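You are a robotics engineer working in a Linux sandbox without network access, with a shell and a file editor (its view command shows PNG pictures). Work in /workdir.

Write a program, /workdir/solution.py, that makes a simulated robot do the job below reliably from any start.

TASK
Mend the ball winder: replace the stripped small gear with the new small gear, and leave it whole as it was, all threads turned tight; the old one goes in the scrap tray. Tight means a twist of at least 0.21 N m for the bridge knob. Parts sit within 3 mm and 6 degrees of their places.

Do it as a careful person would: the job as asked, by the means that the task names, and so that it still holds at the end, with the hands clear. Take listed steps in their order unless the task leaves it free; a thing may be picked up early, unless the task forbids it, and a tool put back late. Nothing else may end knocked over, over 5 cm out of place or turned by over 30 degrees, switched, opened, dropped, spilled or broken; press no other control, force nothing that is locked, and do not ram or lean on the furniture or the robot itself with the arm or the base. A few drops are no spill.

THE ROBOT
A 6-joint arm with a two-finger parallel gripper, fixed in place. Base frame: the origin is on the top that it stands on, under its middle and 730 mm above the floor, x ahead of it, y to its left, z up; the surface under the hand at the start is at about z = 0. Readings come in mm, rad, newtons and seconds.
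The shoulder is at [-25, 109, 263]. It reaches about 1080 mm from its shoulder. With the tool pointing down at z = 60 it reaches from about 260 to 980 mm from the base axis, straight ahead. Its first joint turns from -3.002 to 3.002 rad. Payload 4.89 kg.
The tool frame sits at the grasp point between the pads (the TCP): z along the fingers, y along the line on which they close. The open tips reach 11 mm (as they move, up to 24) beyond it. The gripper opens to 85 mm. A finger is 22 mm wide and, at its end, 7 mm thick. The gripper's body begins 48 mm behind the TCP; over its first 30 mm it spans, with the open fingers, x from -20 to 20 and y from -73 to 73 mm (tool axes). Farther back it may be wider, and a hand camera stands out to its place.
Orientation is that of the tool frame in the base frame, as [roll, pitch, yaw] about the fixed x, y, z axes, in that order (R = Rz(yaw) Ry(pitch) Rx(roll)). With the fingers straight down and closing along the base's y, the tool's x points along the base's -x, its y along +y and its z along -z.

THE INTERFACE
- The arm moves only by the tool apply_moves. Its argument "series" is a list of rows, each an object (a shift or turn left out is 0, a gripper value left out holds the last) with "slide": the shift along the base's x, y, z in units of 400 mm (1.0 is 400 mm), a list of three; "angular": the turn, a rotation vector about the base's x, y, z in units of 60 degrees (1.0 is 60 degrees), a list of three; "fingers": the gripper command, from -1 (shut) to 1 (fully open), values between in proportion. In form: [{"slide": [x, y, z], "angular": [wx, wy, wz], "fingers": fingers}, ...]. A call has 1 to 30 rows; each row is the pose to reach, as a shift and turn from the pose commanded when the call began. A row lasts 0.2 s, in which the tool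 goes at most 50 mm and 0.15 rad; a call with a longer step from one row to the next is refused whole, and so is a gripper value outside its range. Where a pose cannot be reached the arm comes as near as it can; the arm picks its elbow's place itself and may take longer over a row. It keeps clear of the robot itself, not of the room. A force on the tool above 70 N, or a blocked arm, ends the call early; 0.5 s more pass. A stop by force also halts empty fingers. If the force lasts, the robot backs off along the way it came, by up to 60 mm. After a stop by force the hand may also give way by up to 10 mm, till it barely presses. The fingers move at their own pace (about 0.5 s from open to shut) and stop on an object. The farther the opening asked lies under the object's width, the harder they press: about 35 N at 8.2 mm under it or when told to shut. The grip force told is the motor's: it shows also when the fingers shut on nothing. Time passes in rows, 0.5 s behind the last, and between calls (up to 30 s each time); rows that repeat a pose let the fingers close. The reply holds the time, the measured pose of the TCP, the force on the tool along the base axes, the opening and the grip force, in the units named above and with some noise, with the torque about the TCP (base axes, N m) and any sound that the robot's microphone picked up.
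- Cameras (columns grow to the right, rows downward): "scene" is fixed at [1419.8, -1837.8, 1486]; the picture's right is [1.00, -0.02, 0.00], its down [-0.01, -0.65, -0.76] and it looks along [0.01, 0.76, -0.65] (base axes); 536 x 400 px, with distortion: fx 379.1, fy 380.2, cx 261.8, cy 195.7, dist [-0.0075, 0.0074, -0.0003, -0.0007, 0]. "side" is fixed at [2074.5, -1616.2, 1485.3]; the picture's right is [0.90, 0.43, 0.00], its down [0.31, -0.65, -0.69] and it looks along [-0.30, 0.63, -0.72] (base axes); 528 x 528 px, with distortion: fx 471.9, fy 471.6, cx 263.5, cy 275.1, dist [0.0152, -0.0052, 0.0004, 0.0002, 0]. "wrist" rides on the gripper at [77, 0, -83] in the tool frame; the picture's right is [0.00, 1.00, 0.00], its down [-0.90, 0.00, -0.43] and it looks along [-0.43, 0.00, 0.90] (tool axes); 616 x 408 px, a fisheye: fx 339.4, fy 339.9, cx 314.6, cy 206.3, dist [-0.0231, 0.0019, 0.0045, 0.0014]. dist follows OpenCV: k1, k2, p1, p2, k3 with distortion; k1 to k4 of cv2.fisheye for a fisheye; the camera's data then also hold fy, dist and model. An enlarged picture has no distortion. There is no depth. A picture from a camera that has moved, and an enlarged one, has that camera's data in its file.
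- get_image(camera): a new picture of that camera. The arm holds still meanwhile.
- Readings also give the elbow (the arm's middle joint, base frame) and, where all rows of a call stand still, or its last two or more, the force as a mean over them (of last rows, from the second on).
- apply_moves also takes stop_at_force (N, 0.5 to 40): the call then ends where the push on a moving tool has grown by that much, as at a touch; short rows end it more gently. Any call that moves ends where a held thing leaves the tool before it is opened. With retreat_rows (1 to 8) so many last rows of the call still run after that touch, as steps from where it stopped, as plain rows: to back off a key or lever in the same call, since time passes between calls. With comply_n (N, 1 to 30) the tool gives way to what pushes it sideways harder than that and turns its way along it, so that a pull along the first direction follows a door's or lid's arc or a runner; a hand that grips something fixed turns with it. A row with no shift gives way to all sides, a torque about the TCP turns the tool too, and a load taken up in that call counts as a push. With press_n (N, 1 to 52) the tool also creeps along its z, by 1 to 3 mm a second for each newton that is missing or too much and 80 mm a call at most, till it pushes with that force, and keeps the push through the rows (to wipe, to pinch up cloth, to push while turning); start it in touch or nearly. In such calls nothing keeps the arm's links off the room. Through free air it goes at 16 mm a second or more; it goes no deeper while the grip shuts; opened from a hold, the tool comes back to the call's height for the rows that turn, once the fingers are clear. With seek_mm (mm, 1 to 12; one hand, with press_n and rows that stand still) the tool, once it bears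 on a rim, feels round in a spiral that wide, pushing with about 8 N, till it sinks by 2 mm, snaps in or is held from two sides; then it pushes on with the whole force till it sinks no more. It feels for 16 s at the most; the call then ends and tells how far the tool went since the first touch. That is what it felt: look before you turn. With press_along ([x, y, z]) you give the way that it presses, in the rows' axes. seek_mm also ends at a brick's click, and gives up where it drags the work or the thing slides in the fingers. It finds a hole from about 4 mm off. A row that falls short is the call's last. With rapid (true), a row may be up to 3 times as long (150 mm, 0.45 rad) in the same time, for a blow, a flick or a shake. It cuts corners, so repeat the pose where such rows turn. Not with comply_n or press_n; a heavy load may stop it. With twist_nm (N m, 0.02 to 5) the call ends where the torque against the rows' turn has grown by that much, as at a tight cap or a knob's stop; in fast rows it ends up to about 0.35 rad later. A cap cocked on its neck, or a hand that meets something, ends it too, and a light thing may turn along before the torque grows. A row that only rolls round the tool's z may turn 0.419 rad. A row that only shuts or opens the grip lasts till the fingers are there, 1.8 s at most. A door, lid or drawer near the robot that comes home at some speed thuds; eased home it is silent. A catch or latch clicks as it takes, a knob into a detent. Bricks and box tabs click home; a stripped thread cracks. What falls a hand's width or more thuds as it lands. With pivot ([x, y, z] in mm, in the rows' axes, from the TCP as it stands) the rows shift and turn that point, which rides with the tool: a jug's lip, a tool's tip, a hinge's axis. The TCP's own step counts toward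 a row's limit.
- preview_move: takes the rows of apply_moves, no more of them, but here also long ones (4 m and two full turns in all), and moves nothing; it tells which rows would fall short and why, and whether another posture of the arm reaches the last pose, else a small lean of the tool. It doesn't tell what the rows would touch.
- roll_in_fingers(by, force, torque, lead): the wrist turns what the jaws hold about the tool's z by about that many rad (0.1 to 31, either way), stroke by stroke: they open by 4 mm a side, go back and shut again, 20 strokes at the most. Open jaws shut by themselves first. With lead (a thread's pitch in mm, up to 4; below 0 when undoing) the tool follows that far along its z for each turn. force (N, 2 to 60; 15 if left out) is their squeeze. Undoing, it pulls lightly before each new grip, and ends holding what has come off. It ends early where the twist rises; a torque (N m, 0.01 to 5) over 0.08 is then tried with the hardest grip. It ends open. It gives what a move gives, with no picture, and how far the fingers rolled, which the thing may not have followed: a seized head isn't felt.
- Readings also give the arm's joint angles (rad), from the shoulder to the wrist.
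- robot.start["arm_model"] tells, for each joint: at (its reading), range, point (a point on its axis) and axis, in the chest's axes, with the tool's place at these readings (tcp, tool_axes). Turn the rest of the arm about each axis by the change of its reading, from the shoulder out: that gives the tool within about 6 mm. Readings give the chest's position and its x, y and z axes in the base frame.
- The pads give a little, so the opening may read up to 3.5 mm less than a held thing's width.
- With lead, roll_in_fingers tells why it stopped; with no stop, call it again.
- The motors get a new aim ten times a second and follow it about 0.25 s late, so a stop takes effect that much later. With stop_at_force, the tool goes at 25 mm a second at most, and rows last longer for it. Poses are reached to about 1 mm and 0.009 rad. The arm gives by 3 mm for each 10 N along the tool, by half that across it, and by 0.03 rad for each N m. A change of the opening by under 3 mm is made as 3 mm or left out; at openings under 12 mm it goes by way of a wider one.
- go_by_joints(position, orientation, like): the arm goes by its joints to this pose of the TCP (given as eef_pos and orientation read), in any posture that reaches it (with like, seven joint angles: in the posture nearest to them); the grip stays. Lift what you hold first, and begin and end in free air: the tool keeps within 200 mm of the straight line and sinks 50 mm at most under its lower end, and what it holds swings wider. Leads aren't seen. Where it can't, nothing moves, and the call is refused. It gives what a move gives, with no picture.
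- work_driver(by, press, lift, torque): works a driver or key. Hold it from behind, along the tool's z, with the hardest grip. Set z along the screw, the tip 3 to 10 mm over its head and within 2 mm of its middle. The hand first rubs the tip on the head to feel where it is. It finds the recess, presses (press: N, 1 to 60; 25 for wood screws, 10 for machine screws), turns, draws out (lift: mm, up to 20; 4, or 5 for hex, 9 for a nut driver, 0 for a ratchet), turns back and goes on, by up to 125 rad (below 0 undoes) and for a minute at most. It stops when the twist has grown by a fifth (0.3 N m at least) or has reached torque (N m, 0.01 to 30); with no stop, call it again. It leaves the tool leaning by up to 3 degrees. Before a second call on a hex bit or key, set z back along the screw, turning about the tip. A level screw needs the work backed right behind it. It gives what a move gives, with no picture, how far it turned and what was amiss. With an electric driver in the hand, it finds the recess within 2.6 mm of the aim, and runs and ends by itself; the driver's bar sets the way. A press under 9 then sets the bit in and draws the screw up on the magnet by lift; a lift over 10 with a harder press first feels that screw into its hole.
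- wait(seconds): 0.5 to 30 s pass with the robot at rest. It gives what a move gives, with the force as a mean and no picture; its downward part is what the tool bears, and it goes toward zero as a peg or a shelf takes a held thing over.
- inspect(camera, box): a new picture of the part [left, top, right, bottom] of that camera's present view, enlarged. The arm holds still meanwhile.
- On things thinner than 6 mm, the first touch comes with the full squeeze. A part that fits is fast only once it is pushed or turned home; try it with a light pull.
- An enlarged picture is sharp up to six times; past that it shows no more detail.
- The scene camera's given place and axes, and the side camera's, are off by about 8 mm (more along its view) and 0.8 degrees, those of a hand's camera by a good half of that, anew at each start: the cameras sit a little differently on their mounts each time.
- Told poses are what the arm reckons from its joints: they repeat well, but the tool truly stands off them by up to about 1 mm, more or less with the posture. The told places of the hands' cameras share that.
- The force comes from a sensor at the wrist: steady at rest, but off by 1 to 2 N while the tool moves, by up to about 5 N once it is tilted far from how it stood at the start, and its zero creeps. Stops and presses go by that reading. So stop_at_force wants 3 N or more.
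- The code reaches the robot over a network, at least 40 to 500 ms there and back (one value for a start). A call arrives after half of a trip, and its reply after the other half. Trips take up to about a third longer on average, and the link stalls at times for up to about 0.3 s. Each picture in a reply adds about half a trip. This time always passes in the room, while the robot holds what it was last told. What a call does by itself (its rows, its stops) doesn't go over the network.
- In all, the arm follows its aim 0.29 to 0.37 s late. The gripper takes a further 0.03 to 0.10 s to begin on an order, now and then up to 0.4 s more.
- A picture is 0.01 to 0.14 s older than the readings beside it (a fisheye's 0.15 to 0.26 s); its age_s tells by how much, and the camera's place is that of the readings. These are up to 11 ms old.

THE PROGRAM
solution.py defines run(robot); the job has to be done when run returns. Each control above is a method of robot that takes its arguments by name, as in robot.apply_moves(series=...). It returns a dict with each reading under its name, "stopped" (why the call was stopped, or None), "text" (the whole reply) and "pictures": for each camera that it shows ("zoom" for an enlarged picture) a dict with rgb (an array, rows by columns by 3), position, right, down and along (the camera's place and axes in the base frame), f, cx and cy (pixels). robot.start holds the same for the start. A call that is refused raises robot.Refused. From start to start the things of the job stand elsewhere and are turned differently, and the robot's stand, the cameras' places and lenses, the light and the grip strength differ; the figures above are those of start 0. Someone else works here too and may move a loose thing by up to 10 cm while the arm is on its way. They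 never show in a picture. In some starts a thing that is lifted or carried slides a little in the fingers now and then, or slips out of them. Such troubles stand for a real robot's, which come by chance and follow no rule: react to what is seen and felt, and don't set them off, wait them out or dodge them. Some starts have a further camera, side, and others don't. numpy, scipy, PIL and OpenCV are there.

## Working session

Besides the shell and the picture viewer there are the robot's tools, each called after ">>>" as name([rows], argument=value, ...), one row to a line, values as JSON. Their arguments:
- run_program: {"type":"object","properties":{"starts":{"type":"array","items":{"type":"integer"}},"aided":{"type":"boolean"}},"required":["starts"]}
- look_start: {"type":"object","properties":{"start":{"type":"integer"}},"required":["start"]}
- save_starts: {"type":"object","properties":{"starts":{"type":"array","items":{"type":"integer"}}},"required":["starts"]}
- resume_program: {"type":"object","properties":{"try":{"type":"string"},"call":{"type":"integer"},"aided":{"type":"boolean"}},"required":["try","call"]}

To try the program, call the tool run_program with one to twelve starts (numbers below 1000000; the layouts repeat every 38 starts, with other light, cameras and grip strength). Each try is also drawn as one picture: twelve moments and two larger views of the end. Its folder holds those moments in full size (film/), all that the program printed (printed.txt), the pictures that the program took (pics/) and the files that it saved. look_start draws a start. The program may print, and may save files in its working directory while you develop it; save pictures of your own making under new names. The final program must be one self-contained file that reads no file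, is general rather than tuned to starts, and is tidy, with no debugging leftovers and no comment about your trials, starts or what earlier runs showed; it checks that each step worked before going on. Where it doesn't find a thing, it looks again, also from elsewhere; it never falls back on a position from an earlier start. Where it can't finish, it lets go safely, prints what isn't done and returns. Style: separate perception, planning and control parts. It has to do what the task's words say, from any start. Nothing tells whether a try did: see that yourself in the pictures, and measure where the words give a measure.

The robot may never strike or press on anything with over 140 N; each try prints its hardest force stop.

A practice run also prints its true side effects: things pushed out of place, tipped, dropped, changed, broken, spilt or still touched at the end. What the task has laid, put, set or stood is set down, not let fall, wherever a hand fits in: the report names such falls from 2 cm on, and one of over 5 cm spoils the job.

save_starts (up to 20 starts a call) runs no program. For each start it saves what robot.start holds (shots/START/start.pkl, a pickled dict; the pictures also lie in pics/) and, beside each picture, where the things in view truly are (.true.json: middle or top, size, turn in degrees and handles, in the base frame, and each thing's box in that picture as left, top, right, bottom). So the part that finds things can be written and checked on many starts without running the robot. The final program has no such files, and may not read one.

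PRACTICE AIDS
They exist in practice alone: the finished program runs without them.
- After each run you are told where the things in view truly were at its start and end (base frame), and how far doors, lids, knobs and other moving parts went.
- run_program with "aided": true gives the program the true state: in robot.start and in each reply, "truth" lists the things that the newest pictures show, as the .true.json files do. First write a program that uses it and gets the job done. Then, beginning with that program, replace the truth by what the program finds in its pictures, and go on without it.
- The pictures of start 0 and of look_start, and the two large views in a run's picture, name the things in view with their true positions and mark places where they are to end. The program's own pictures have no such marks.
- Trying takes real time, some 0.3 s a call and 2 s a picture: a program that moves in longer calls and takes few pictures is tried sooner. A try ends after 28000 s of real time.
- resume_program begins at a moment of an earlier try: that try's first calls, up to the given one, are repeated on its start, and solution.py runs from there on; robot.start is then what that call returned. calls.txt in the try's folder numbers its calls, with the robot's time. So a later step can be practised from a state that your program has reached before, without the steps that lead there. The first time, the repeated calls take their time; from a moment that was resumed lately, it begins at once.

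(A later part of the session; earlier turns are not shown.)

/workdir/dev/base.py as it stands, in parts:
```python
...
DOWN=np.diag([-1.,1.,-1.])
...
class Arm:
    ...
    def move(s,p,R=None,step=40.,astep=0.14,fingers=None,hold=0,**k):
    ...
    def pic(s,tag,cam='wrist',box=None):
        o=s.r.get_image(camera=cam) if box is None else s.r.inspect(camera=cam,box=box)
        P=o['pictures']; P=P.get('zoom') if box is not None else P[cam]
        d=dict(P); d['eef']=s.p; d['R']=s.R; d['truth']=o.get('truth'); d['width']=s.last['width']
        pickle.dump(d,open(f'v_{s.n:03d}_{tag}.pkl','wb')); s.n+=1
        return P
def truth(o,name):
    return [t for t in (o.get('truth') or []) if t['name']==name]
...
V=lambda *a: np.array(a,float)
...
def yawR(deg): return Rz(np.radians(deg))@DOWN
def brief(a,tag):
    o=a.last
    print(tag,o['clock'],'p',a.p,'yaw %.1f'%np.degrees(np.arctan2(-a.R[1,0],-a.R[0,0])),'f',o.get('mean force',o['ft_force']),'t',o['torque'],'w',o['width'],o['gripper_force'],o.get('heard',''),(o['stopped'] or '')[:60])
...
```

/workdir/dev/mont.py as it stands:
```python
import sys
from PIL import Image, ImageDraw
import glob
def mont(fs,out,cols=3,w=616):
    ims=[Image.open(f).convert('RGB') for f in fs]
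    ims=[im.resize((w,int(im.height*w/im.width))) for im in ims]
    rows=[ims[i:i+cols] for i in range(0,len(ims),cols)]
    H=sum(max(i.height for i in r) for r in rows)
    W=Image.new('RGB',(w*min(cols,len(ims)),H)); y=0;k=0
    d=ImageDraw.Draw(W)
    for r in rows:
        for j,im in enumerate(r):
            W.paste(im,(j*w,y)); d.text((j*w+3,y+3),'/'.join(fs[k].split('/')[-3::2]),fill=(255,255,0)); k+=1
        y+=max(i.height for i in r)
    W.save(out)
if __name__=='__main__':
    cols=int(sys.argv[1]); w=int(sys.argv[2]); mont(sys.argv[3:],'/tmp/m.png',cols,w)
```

```bash
cd /workdir && head -75 runs/020_start8/printed.txt | cut -c1-250; python3 dev/mont.py 4 480 $(ls runs/020_start8/pics/*.png | tail -16)
```

```text
start 783.0 p [265.1 524.7 220.2] yaw -0.1 f [0.5, 0.4, 0.0] t [-0.05, 0.06, -0.03] w 39.7 0.1  
220 [380.0, 230.0, 18.0]
120 [380.0, 230.0, 18.0]
75 [383.0, 292.0, 18.0]
75 [384.0, 303.0, 18.0]
k 796.4 p [383.4 303.3  39.2] yaw -0.1 f [0.2, 0.34, 0.27] t [-0.06, 0.01, -0.01] w 26.0 42.4  
stud 809.6 p [265.  362.1 103.7] yaw 155.0 f [0.3, 0.7, 0.7] t [-0.07, -0.08, 0.0] w 26.0 42.7  stopped in row 8: the force on the tool changed by as much a
   TRUE bridge knob [265.0, 362.0, 83.0] -47.0 0 [73.0, 92.0]
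push 811.1 p [265.  362.1 103.7] yaw 155.0 f [-0.27, 0.18, 3.34] t [-0.1, -0.05, -0.01] w 26.0 43.0  
first 815.6 p [264.6 362.1 103.2] yaw 25.0 f [-0.44, 0.69, 0.55] t [-0.12, -0.11, -0.01] w 26.0 42.4  
pull 817.1 p [264.6 362.  103.3] yaw 25.1 f [0.93, 1.64, -8.59] t [-0.06, -0.06, -0.02] w 26.0 42.8  
push 818.6 p [264.6 362.1 103.2] yaw 25.1 f [-1.37, -0.55, 2.04] t [-0.15, -0.02, -0.02] w 26.0 43.0  
s0 z=102.7 824.7 p [265.  362.3 103.7] yaw 24.9 f [-0.47, -0.14, 3.35] t [-0.1, 0.01, 0.01] w 26.0 42.9  
s1 z=102.3 830.7 p [264.4 362.1 102.6] yaw 24.9 f [-0.58, 0.06, 2.84] t [-0.12, 0.01, 0.0] w 26.9 42.8  
s2 z=101.8 836.9 p [264.4 362.1 101.7] yaw 25.1 f [0.28, 0.39, 0.34] t [-0.06, -0.04, -0.02] w 27.3 42.6  
s3 z=101.4 843.0 p [264.3 362.1 101.1] yaw 25.0 f [0.02, 0.3, 0.46] t [-0.07, -0.08, -0.02] w 27.5 42.7  
s4 z=100.9 849.1 p [264.4 362.2 101. ] yaw 24.9 f [-0.36, -0.31, 2.83] t [-0.03, -0.01, 0.0] w 27.9 42.3  
s5 z=100.5 855.2 p [264.6 362.  100.3] yaw 25.0 f [0.38, 0.27, 0.52] t [-0.08, 0.01, -0.03] w 27.9 42.9  
s6 z=100.0 861.4 p [264.5 361.9  99.8] yaw 25.2 f [-0.18, 0.32, 0.23] t [-0.11, -0.13, -0.01] w 27.5 42.6  
s7 z=99.6 867.5 p [264.4 361.7 100. ] yaw 24.9 f [-4.05, -0.49, 3.61] t [-0.1, -0.01, 0.01] w 27.3 42.6  
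s8 z=99.1 873.6 p [263.9 361.6  99.2] yaw 25.0 f [-4.1, -4.62, 3.98] t [0.08, -0.08, 0.01] w 26.0 42.7  
s9 z=98.7 879.7 p [263.8 361.7  98.2] yaw 24.9 f [-3.53, -3.62, 1.23] t [-0.04, -0.07, 0.02] w 26.0 42.1  
s10 z=98.2 885.8 p [264.  361.9  97.7] yaw 24.6 f [-4.05, -1.48, 0.82] t [-0.06, -0.06, -0.03] w 26.0 42.8  
s11 z=97.8 891.9 p [263.9 361.6  97. ] yaw 24.9 f [-4.48, -3.71, 1.31] t [-0.11, -0.15, 0.01] w 25.6 43.1  
s12 z=97.3 897.9 p [263.6 361.8  96.6] yaw 24.8 f [-4.19, -3.67, 1.02] t [-0.07, -0.12, 0.01] w 26.0 42.9  
s13 z=96.9 904.0 p [263.8 361.9  96.4] yaw 25.1 f [-4.13, 0.13, 0.83] t [-0.17, 0.02, -0.05] w 25.6 42.9  
s14 z=96.4 910.5 p [263.6 361.7  95.4] yaw 24.9 f [-4.64, -4.58, 1.17] t [0.04, 0.01, -0.03] w 26.0 42.7  
s15 z=96.0 915.8 p [264.  361.8  95.3] yaw 93.7 f [-0.1, 2.1, 0.7] t [-0.03, 0.19, -0.24] w 26.0 42.7  stopped in row 5: the torque grew by the amount asked; the c
   TRUE bridge knob [264.0, 362.0, 75.0] -64.0 0 [66.0, 84.0]
roll | clock: 932.4 ; p: [263.7, 361.8, 96.1] ; o: [3.138, 0.005, -1.107] ; f: [-0.5, 0.5, 0.7] ; mean force: [-0.57, 0.62, 0.53] ; torque: [-0.08, -0.11, -0.02] ; width: 41.6 ; gf: 0.1 ; fingers rolled: 0.0 ; strokes: 2 ; stopped: the twist at the w
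   TRUE bridge knob [264.0, 362.0, 75.0] -79.0 0 [66.0, 84.0]
roll | clock: 948.6 ; p: [263.6, 361.6, 95.9] ; o: [-3.141, 0.001, -1.023] ; f: [-0.4, 0.4, 0.7] ; mean force: [-0.43, 0.37, 0.55] ; torque: [-0.06, -0.1, -0.04] ; width: 38.9 ; gf: 0.0 ; fingers rolled: 0.0 ; strokes: 2 ; stopped: the twist at the w
   TRUE bridge knob [264.0, 362.0, 75.0] -82.0 0 [66.0, 84.0]
   TRUE bridge knob [265.0, 610.0, 75.0] 71.0 0 [66.0, 84.0]
   TRUE platter [340.0, 130.0, 14.0] 90.0 0 [9.0, 19.0]
platter 961.5 p [348.6 129.9  31.3] yaw 0.2 f [0.16, 1.67, 0.08] t [-0.2, -0.02, 0.17] w 58.0 42.5  
   TRUE platter [265.0, 430.0, 195.0] 90.0 0 [190.0, 200.0]
in 971.0 p [273.4 430.  181.6] yaw -0.3 f [-0.7, 1.3, -0.3] t [-0.18, -0.07, 0.14] w 58.0 42.5  
seat 976.1 p [273.4 430.   92.1] yaw -0.3 f [0.1, 1.6, 0.9] t [-0.2, 0.0, 0.15] w 58.0 42.4  stopped in row 9: the force on the tool changed by as much a
   TRUE platter [265.0, 430.0, 75.0] 90.0 0 [70.0, 80.0]
   TRUE winding cone [200.0, 730.0, 51.0] 90.0 0 [9.0, 93.0]
cone 991.8 p [199.5 730.3  84. ] yaw -0.1 f [-0.23, 0.13, 0.83] t [0.0, -0.1, -0.01] w 34.9 42.3  
   TRUE winding cone [265.0, 430.0, 237.0] 90.0 0 [195.0, 279.0]
in 1002.6 p [264.4 430.3 234.3] yaw -0.1 f [-0.8, 0.8, -0.5] t [-0.14, -0.14, -0.01] w 34.9 42.6  
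seat 1007.2 p [264.  430.1 155.2] yaw -0.1 f [-1.4, -0.3, 0.7] t [-0.06, 0.0, 0.0] w 34.9 42.7  stopped in row 8: the force on the tool changed by as much a
   TRUE winding cone [265.0, 430.0, 122.0] 90.0 0 [80.0, 164.0]
   TRUE end cap [411.0, 640.0, 17.0] 90.0 0 [9.0, 25.0]
cap 1018.7 p [410.3 640.3  35.1] yaw -0.1 f [-0.66, 0.8, 1.04] t [-0.09, -0.06, -0.01] w 22.1 42.7  
   TRUE end cap [265.0, 430.0, 201.0] 90.0 0 [193.0, 209.0]
above 1027.2 p [264.8 429.9 204.9] yaw -0.1 f [0.24, 1.1, 0.27] t [-0.17, 0.04, 0.0] w 22.1 42.8  
cap cz=204.0 1028.7 p [264.7 430.  204. ] yaw -0.1 f [-0.02, 1.06, 0.7] t [-0.21, -0.03, -0.02] w 22.1 43.0  
cap cz=203.0 1030.1 p [264.9 430.1 202.8] yaw -0.1 f [-0.43, 1.01, 0.66] t [-0.19, -0.06, 0.0] w 22.1 42.8  
cap cz=202.0 1031.6 p [264.7 430.  201.9] yaw -0.1 f [-0.3, 0.76, 0.52] t [-0.05, -0.1, -0.01] w 22.1 42.7  
cap cz=201.0 1033.1 p [264.8 430.1 200.8] yaw -0.1 f [-0.47, 0.73, 0.62] t [-0.08, -0.1, -0.01] w 22.1 43.0  
cap cz=200.0 1034.6 p [264.5 430.1 200.3] yaw -0.1 f [-1.33, 0.48, 2.08] t [-0.08, -0.01, -0.01] w 22.1 42.8  
cap cz=199.0 1036.0 p [264.2 429.9 200.1] yaw -0.1 f [-1.61, 0.36, 2.82] t [-0.09, 0.03, -0.01] w 22.1 43.5  
cap cz=198.0 1037.5 p [264.3 429.9 197.9] yaw 0.0 f [-4.24, 0.11, 2.35] t [-0.06, -0.01, -0.02] w 22.1 42.5  
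cap cz=197.0 1038.9 p [264.2 429.9 196.4] yaw 0.0 f [-3.9, 0.24, 1.99] t [-0.06, 0.0, 0.0] w 22.1 43.1  
cap cz=196.0 1040.5 p [264.2 429.9 195.9] yaw 0.0 f [-3.77, 0.33, 1.78] t [-0.04, 0.05, 0.0] w 22.1 43.5  
cap cz=195.0 1042.0 p [264.1 430.1 194.8] yaw 0.0 f [-4.02, 0.66, 2.12] t [-0.14, 0.0, -0.01] w 22.1 43.5  
cap cz=194.0 1043.5 p [264.1 430.1 194.4] yaw 0.0 f [-3.87, 0.66, 1.98] t [-0.11, 0.0, -0.01] w 22.1 43.1  
cap cz=193.0 1044.9 p [264.  430.  193.6] yaw 0.0 f [-3.98, 0.2, 3.31] t [-0.11, 0.02, -0.03] w 22.1 42.2  
cap cz=192.0 1046.4 p [264.  430.  193.6] yaw 0.0 f [-4.27, -0.12, 4.94] t [-0.09, 0.01, -0.02] w 22.1 42.2  
cap cz=191.0 1047.9 p [264.  430.1 193.5] yaw 0.0 f [-4.69, -0.61, 7.46] t [-0.1, 0.02, -0.02] w 22.1 42.9  
cap cz=190.0 1049.4 p [264.1 430.1 193.4] yaw 0.0 f [-5.15, -1.15, 10.0] t [-0.12, 0.06, -0.02] w 22.1 43.1  
cap cz=189.0 1050.8 p [263.8 429.9 192.3] yaw 0.0 f [-6.82, -2.07, 10.45] t [-0.04, 0.03, -0.02] w 22.1 42.4 snap 
cap cz=188.0 1052.4 p [263.8 429.9 192.3] yaw 0.0 f [-5.82, -2.15, 12.31] t [-0.09, 0.05, -0.01] w 22.1 42.4  
cap cz=187.0 1053.8 p [263.8 429.9 192.3] yaw 0.0 f [-6.16, -2.68, 14.9] t [-0.09, 0.01, -0.01] w 22.1 42.6  
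cap cz=186.0 1055.3 p [263.9 429.9 192.3] yaw 0.0 f [-6.63, -3.22, 17.43] t [-0.11, 0.02, -0.01] w 22.1 42.4  
cap cz=185.0 1056.8 p [263.9 429.9 192.3] yaw 0.0 f [-7.07, -3.75, 20.1] t [-0.16, 0.08, -0.02] w 22.1 42.9  
cap cz=184.0 1058.2 p [263.9 429.9 192.3] yaw 0.0 f [-7.59, -4.35, 22.64] t [-0.11, 0.08, -0.02] w 22.1 42.7  
cap cz=183.0 1059.7 p [264.  430.  192.2] yaw 0.0 f [-7.94, -4.82, 25.15] t [-0.15, 0.12, -0.02] w 22.1 42.9  
cap cz=182.0 1061.1 p [264. 430. 192.] yaw 0.0 f [-8.28, -5.35, 27.3] t [-0.18, 0.08, -0.01] w 22.1 42.8  
cap cz=181.0 1062.6 p [264.5 430.2 191. ] yaw 0.0 f [-7.48, -5.5, 27.59] t [-0.16, 0.05, 0.0] w 22.1 43.5  
cap cz=180.0 1064.0 p [264.6 430.2 190.4] yaw -0.1 f [-5.59, -5.68, 28.07] t [-0.25, 0.04, -0.01] w 22.1 42.7  
```

View /tmp/m.png

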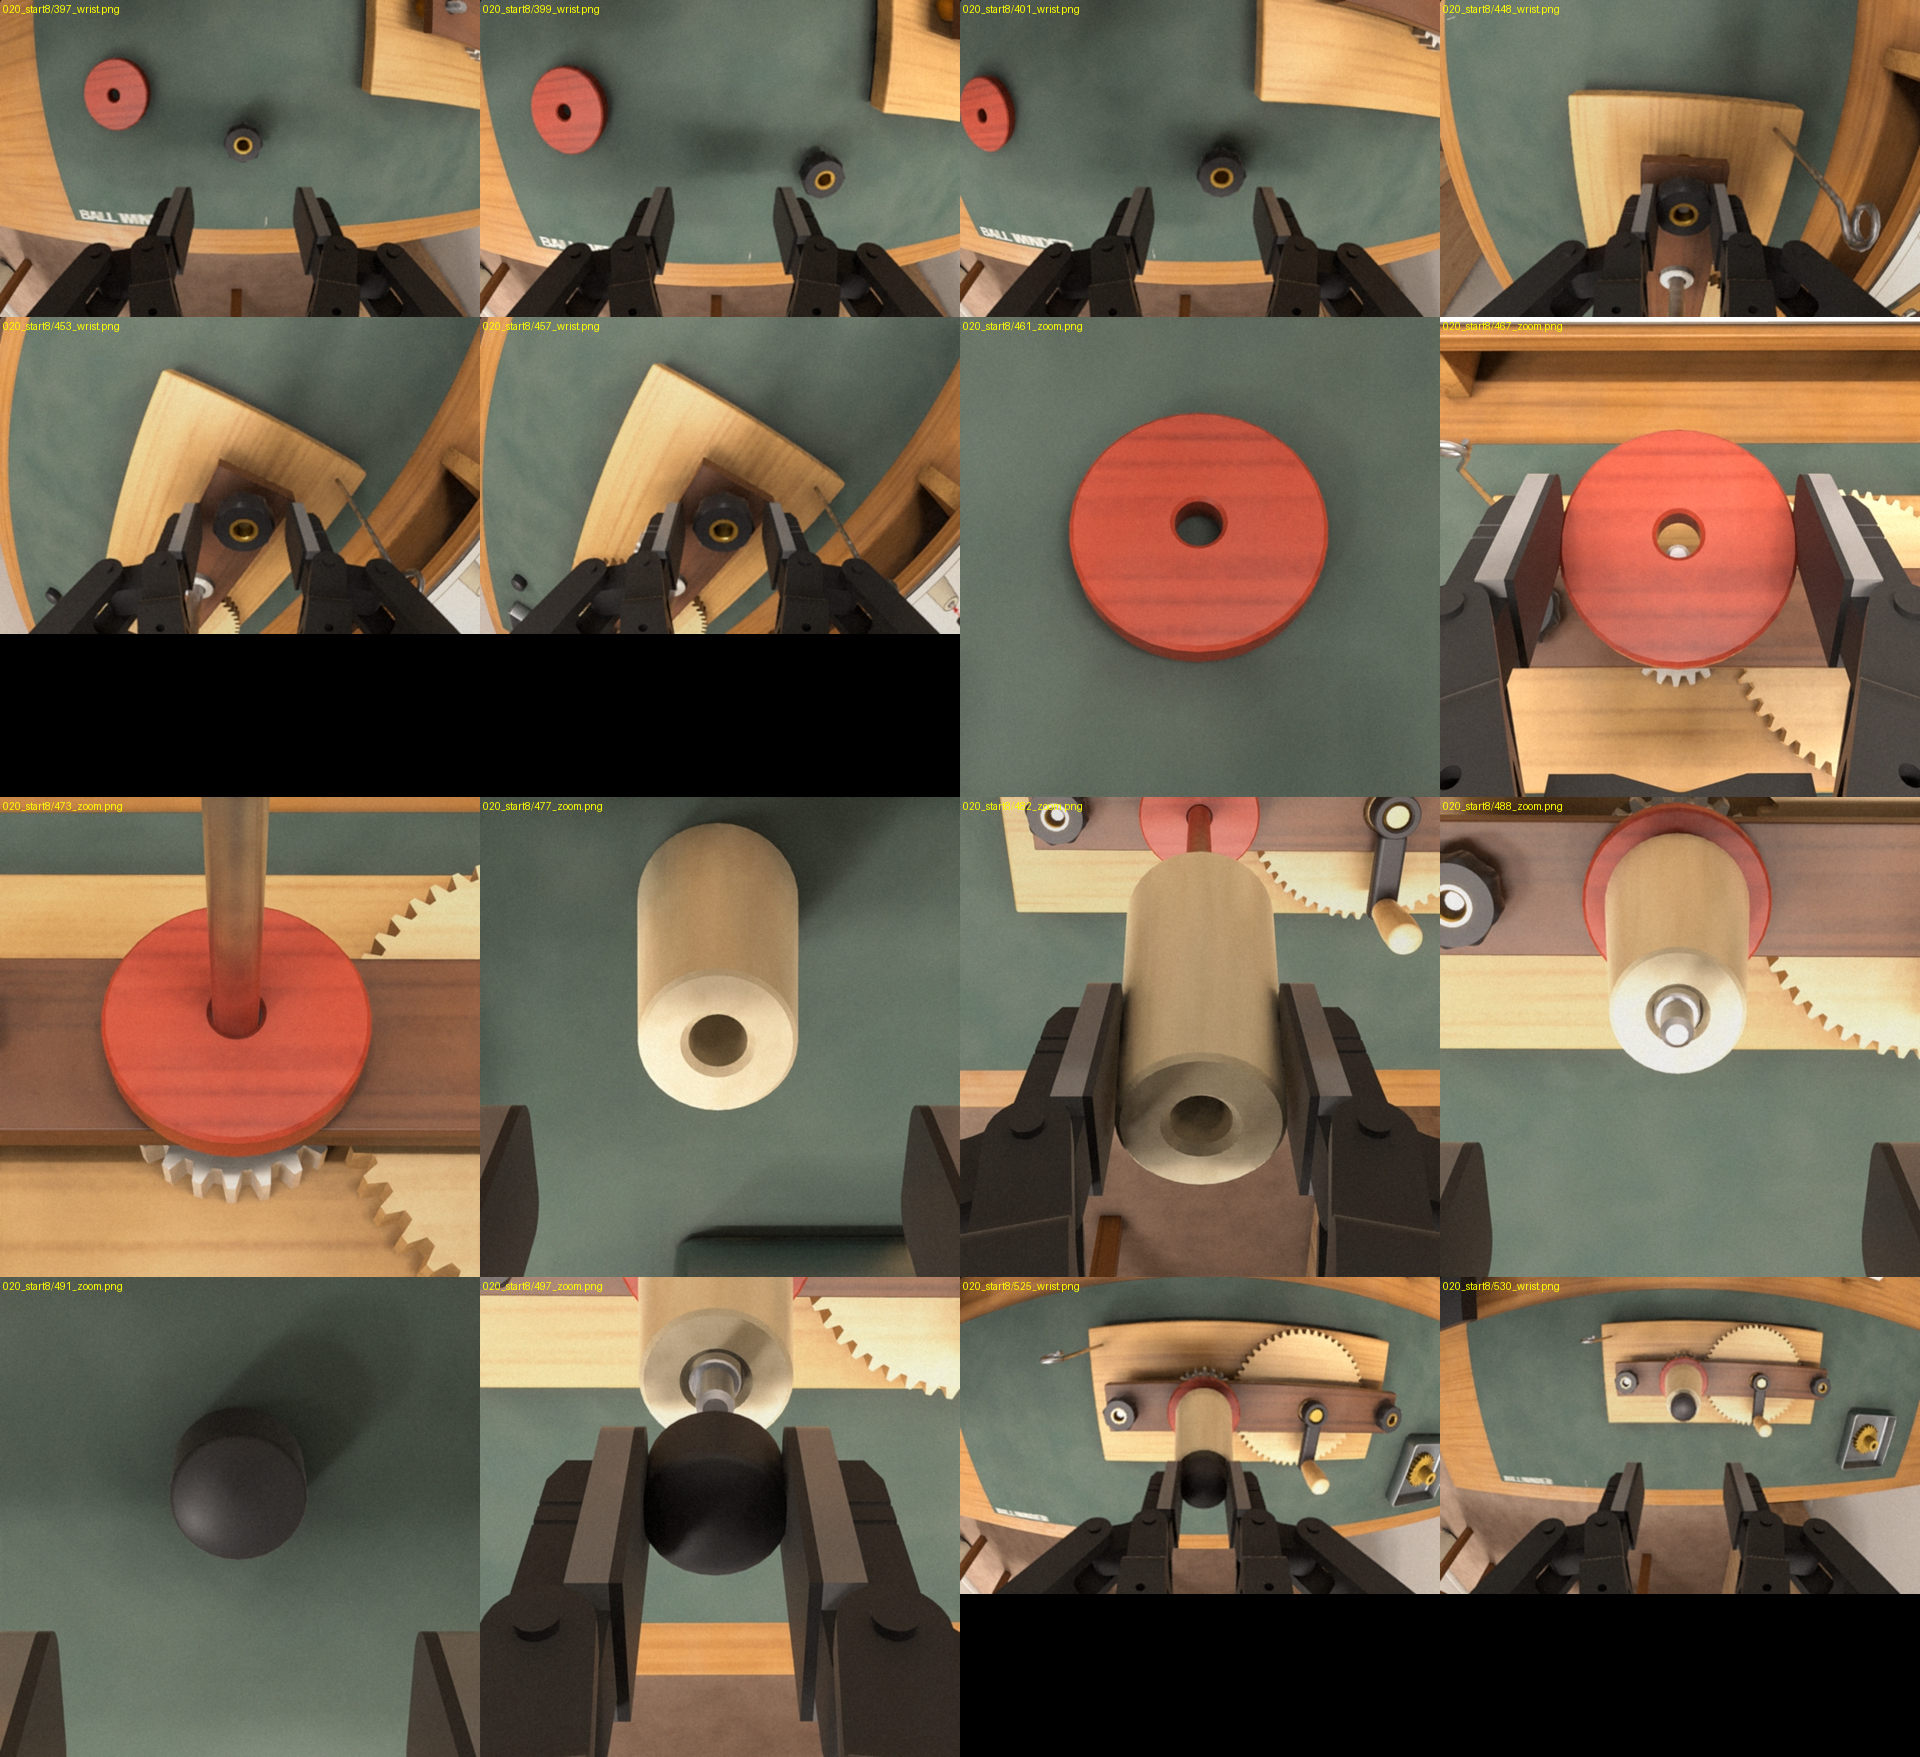

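```bash
cd /workdir && cat > dev/e1.py <<'EOF'
CAM=V(77,0,-83); ALONG=V(-.4292,0,.9032); DN=V(-.9032,0,-.4292)
def aim(R,X,d,up=12):
    u=np.radians(up); ray=np.cos(u)*ALONG-np.sin(u)*DN
    return np.array(X)-R@(CAM+d*ray)
def run(robot):
    a=Arm(robot); brief(a,'start')
    a.move([a.p[0],a.p[1],max(430,a.p[2])],DOWN,fingers=85,hold=1); a.pic('rise')
    az=np.arctan2(a.p[1],a.p[0])
    a.move([300,430,430],hold=1); a.pic('look')
    s=truth(a.last,'platter')[0]['centre']; S=V(s[0],s[1],0)
    W=lambda u,v,z: S+V(v,u,z)
    views=[(yawR(0),W(-150,45,9),400),(yawR(0),W(230,45,9),400),(yawR(-70),W(45,0,40),330),(yawR(70),W(45,0,40),330),(yawR(0),W(45,0,40),300),(TILT,W(45,0,40),330)]
    for i,(R,X,d) in enumerate(views):
        p=aim(R,X,d); print(p.round())
        a.move(p,R,step=50,astep=.149,hold=1); a.pic(f'cal{i}'); brief(a,'v')
EOF
cat dev/base.py dev/e1.py > solution.py; python3 - <<'EOF'
exec(open('/workdir/solution.py').read())
W=lambda u,v,z: V(265,430,0)+V(v,u,z)
for R,X,d in [(yawR(0),W(-150,45,9),400),(yawR(0),W(230,45,9),400),(yawR(-70),W(45,0,40),330),(yawR(70),W(45,0,40),330),(yawR(0),W(45,0,40),300),(TILT,W(45,0,40),330)]: print(aim(R,X,d).round(), (aim(R,X,d)+R@CAM).round())
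EOF
```

```text
[294. 280. 315.] [217. 280. 398.]
[294. 660. 315.] [217. 660. 398.]
[265. 475. 278.] [239. 547. 361.]
[265. 475. 278.] [239. 403. 361.]
[272. 475. 249.] [195. 475. 332.]
[460. 475. 176.] [484. 475. 287.]
```

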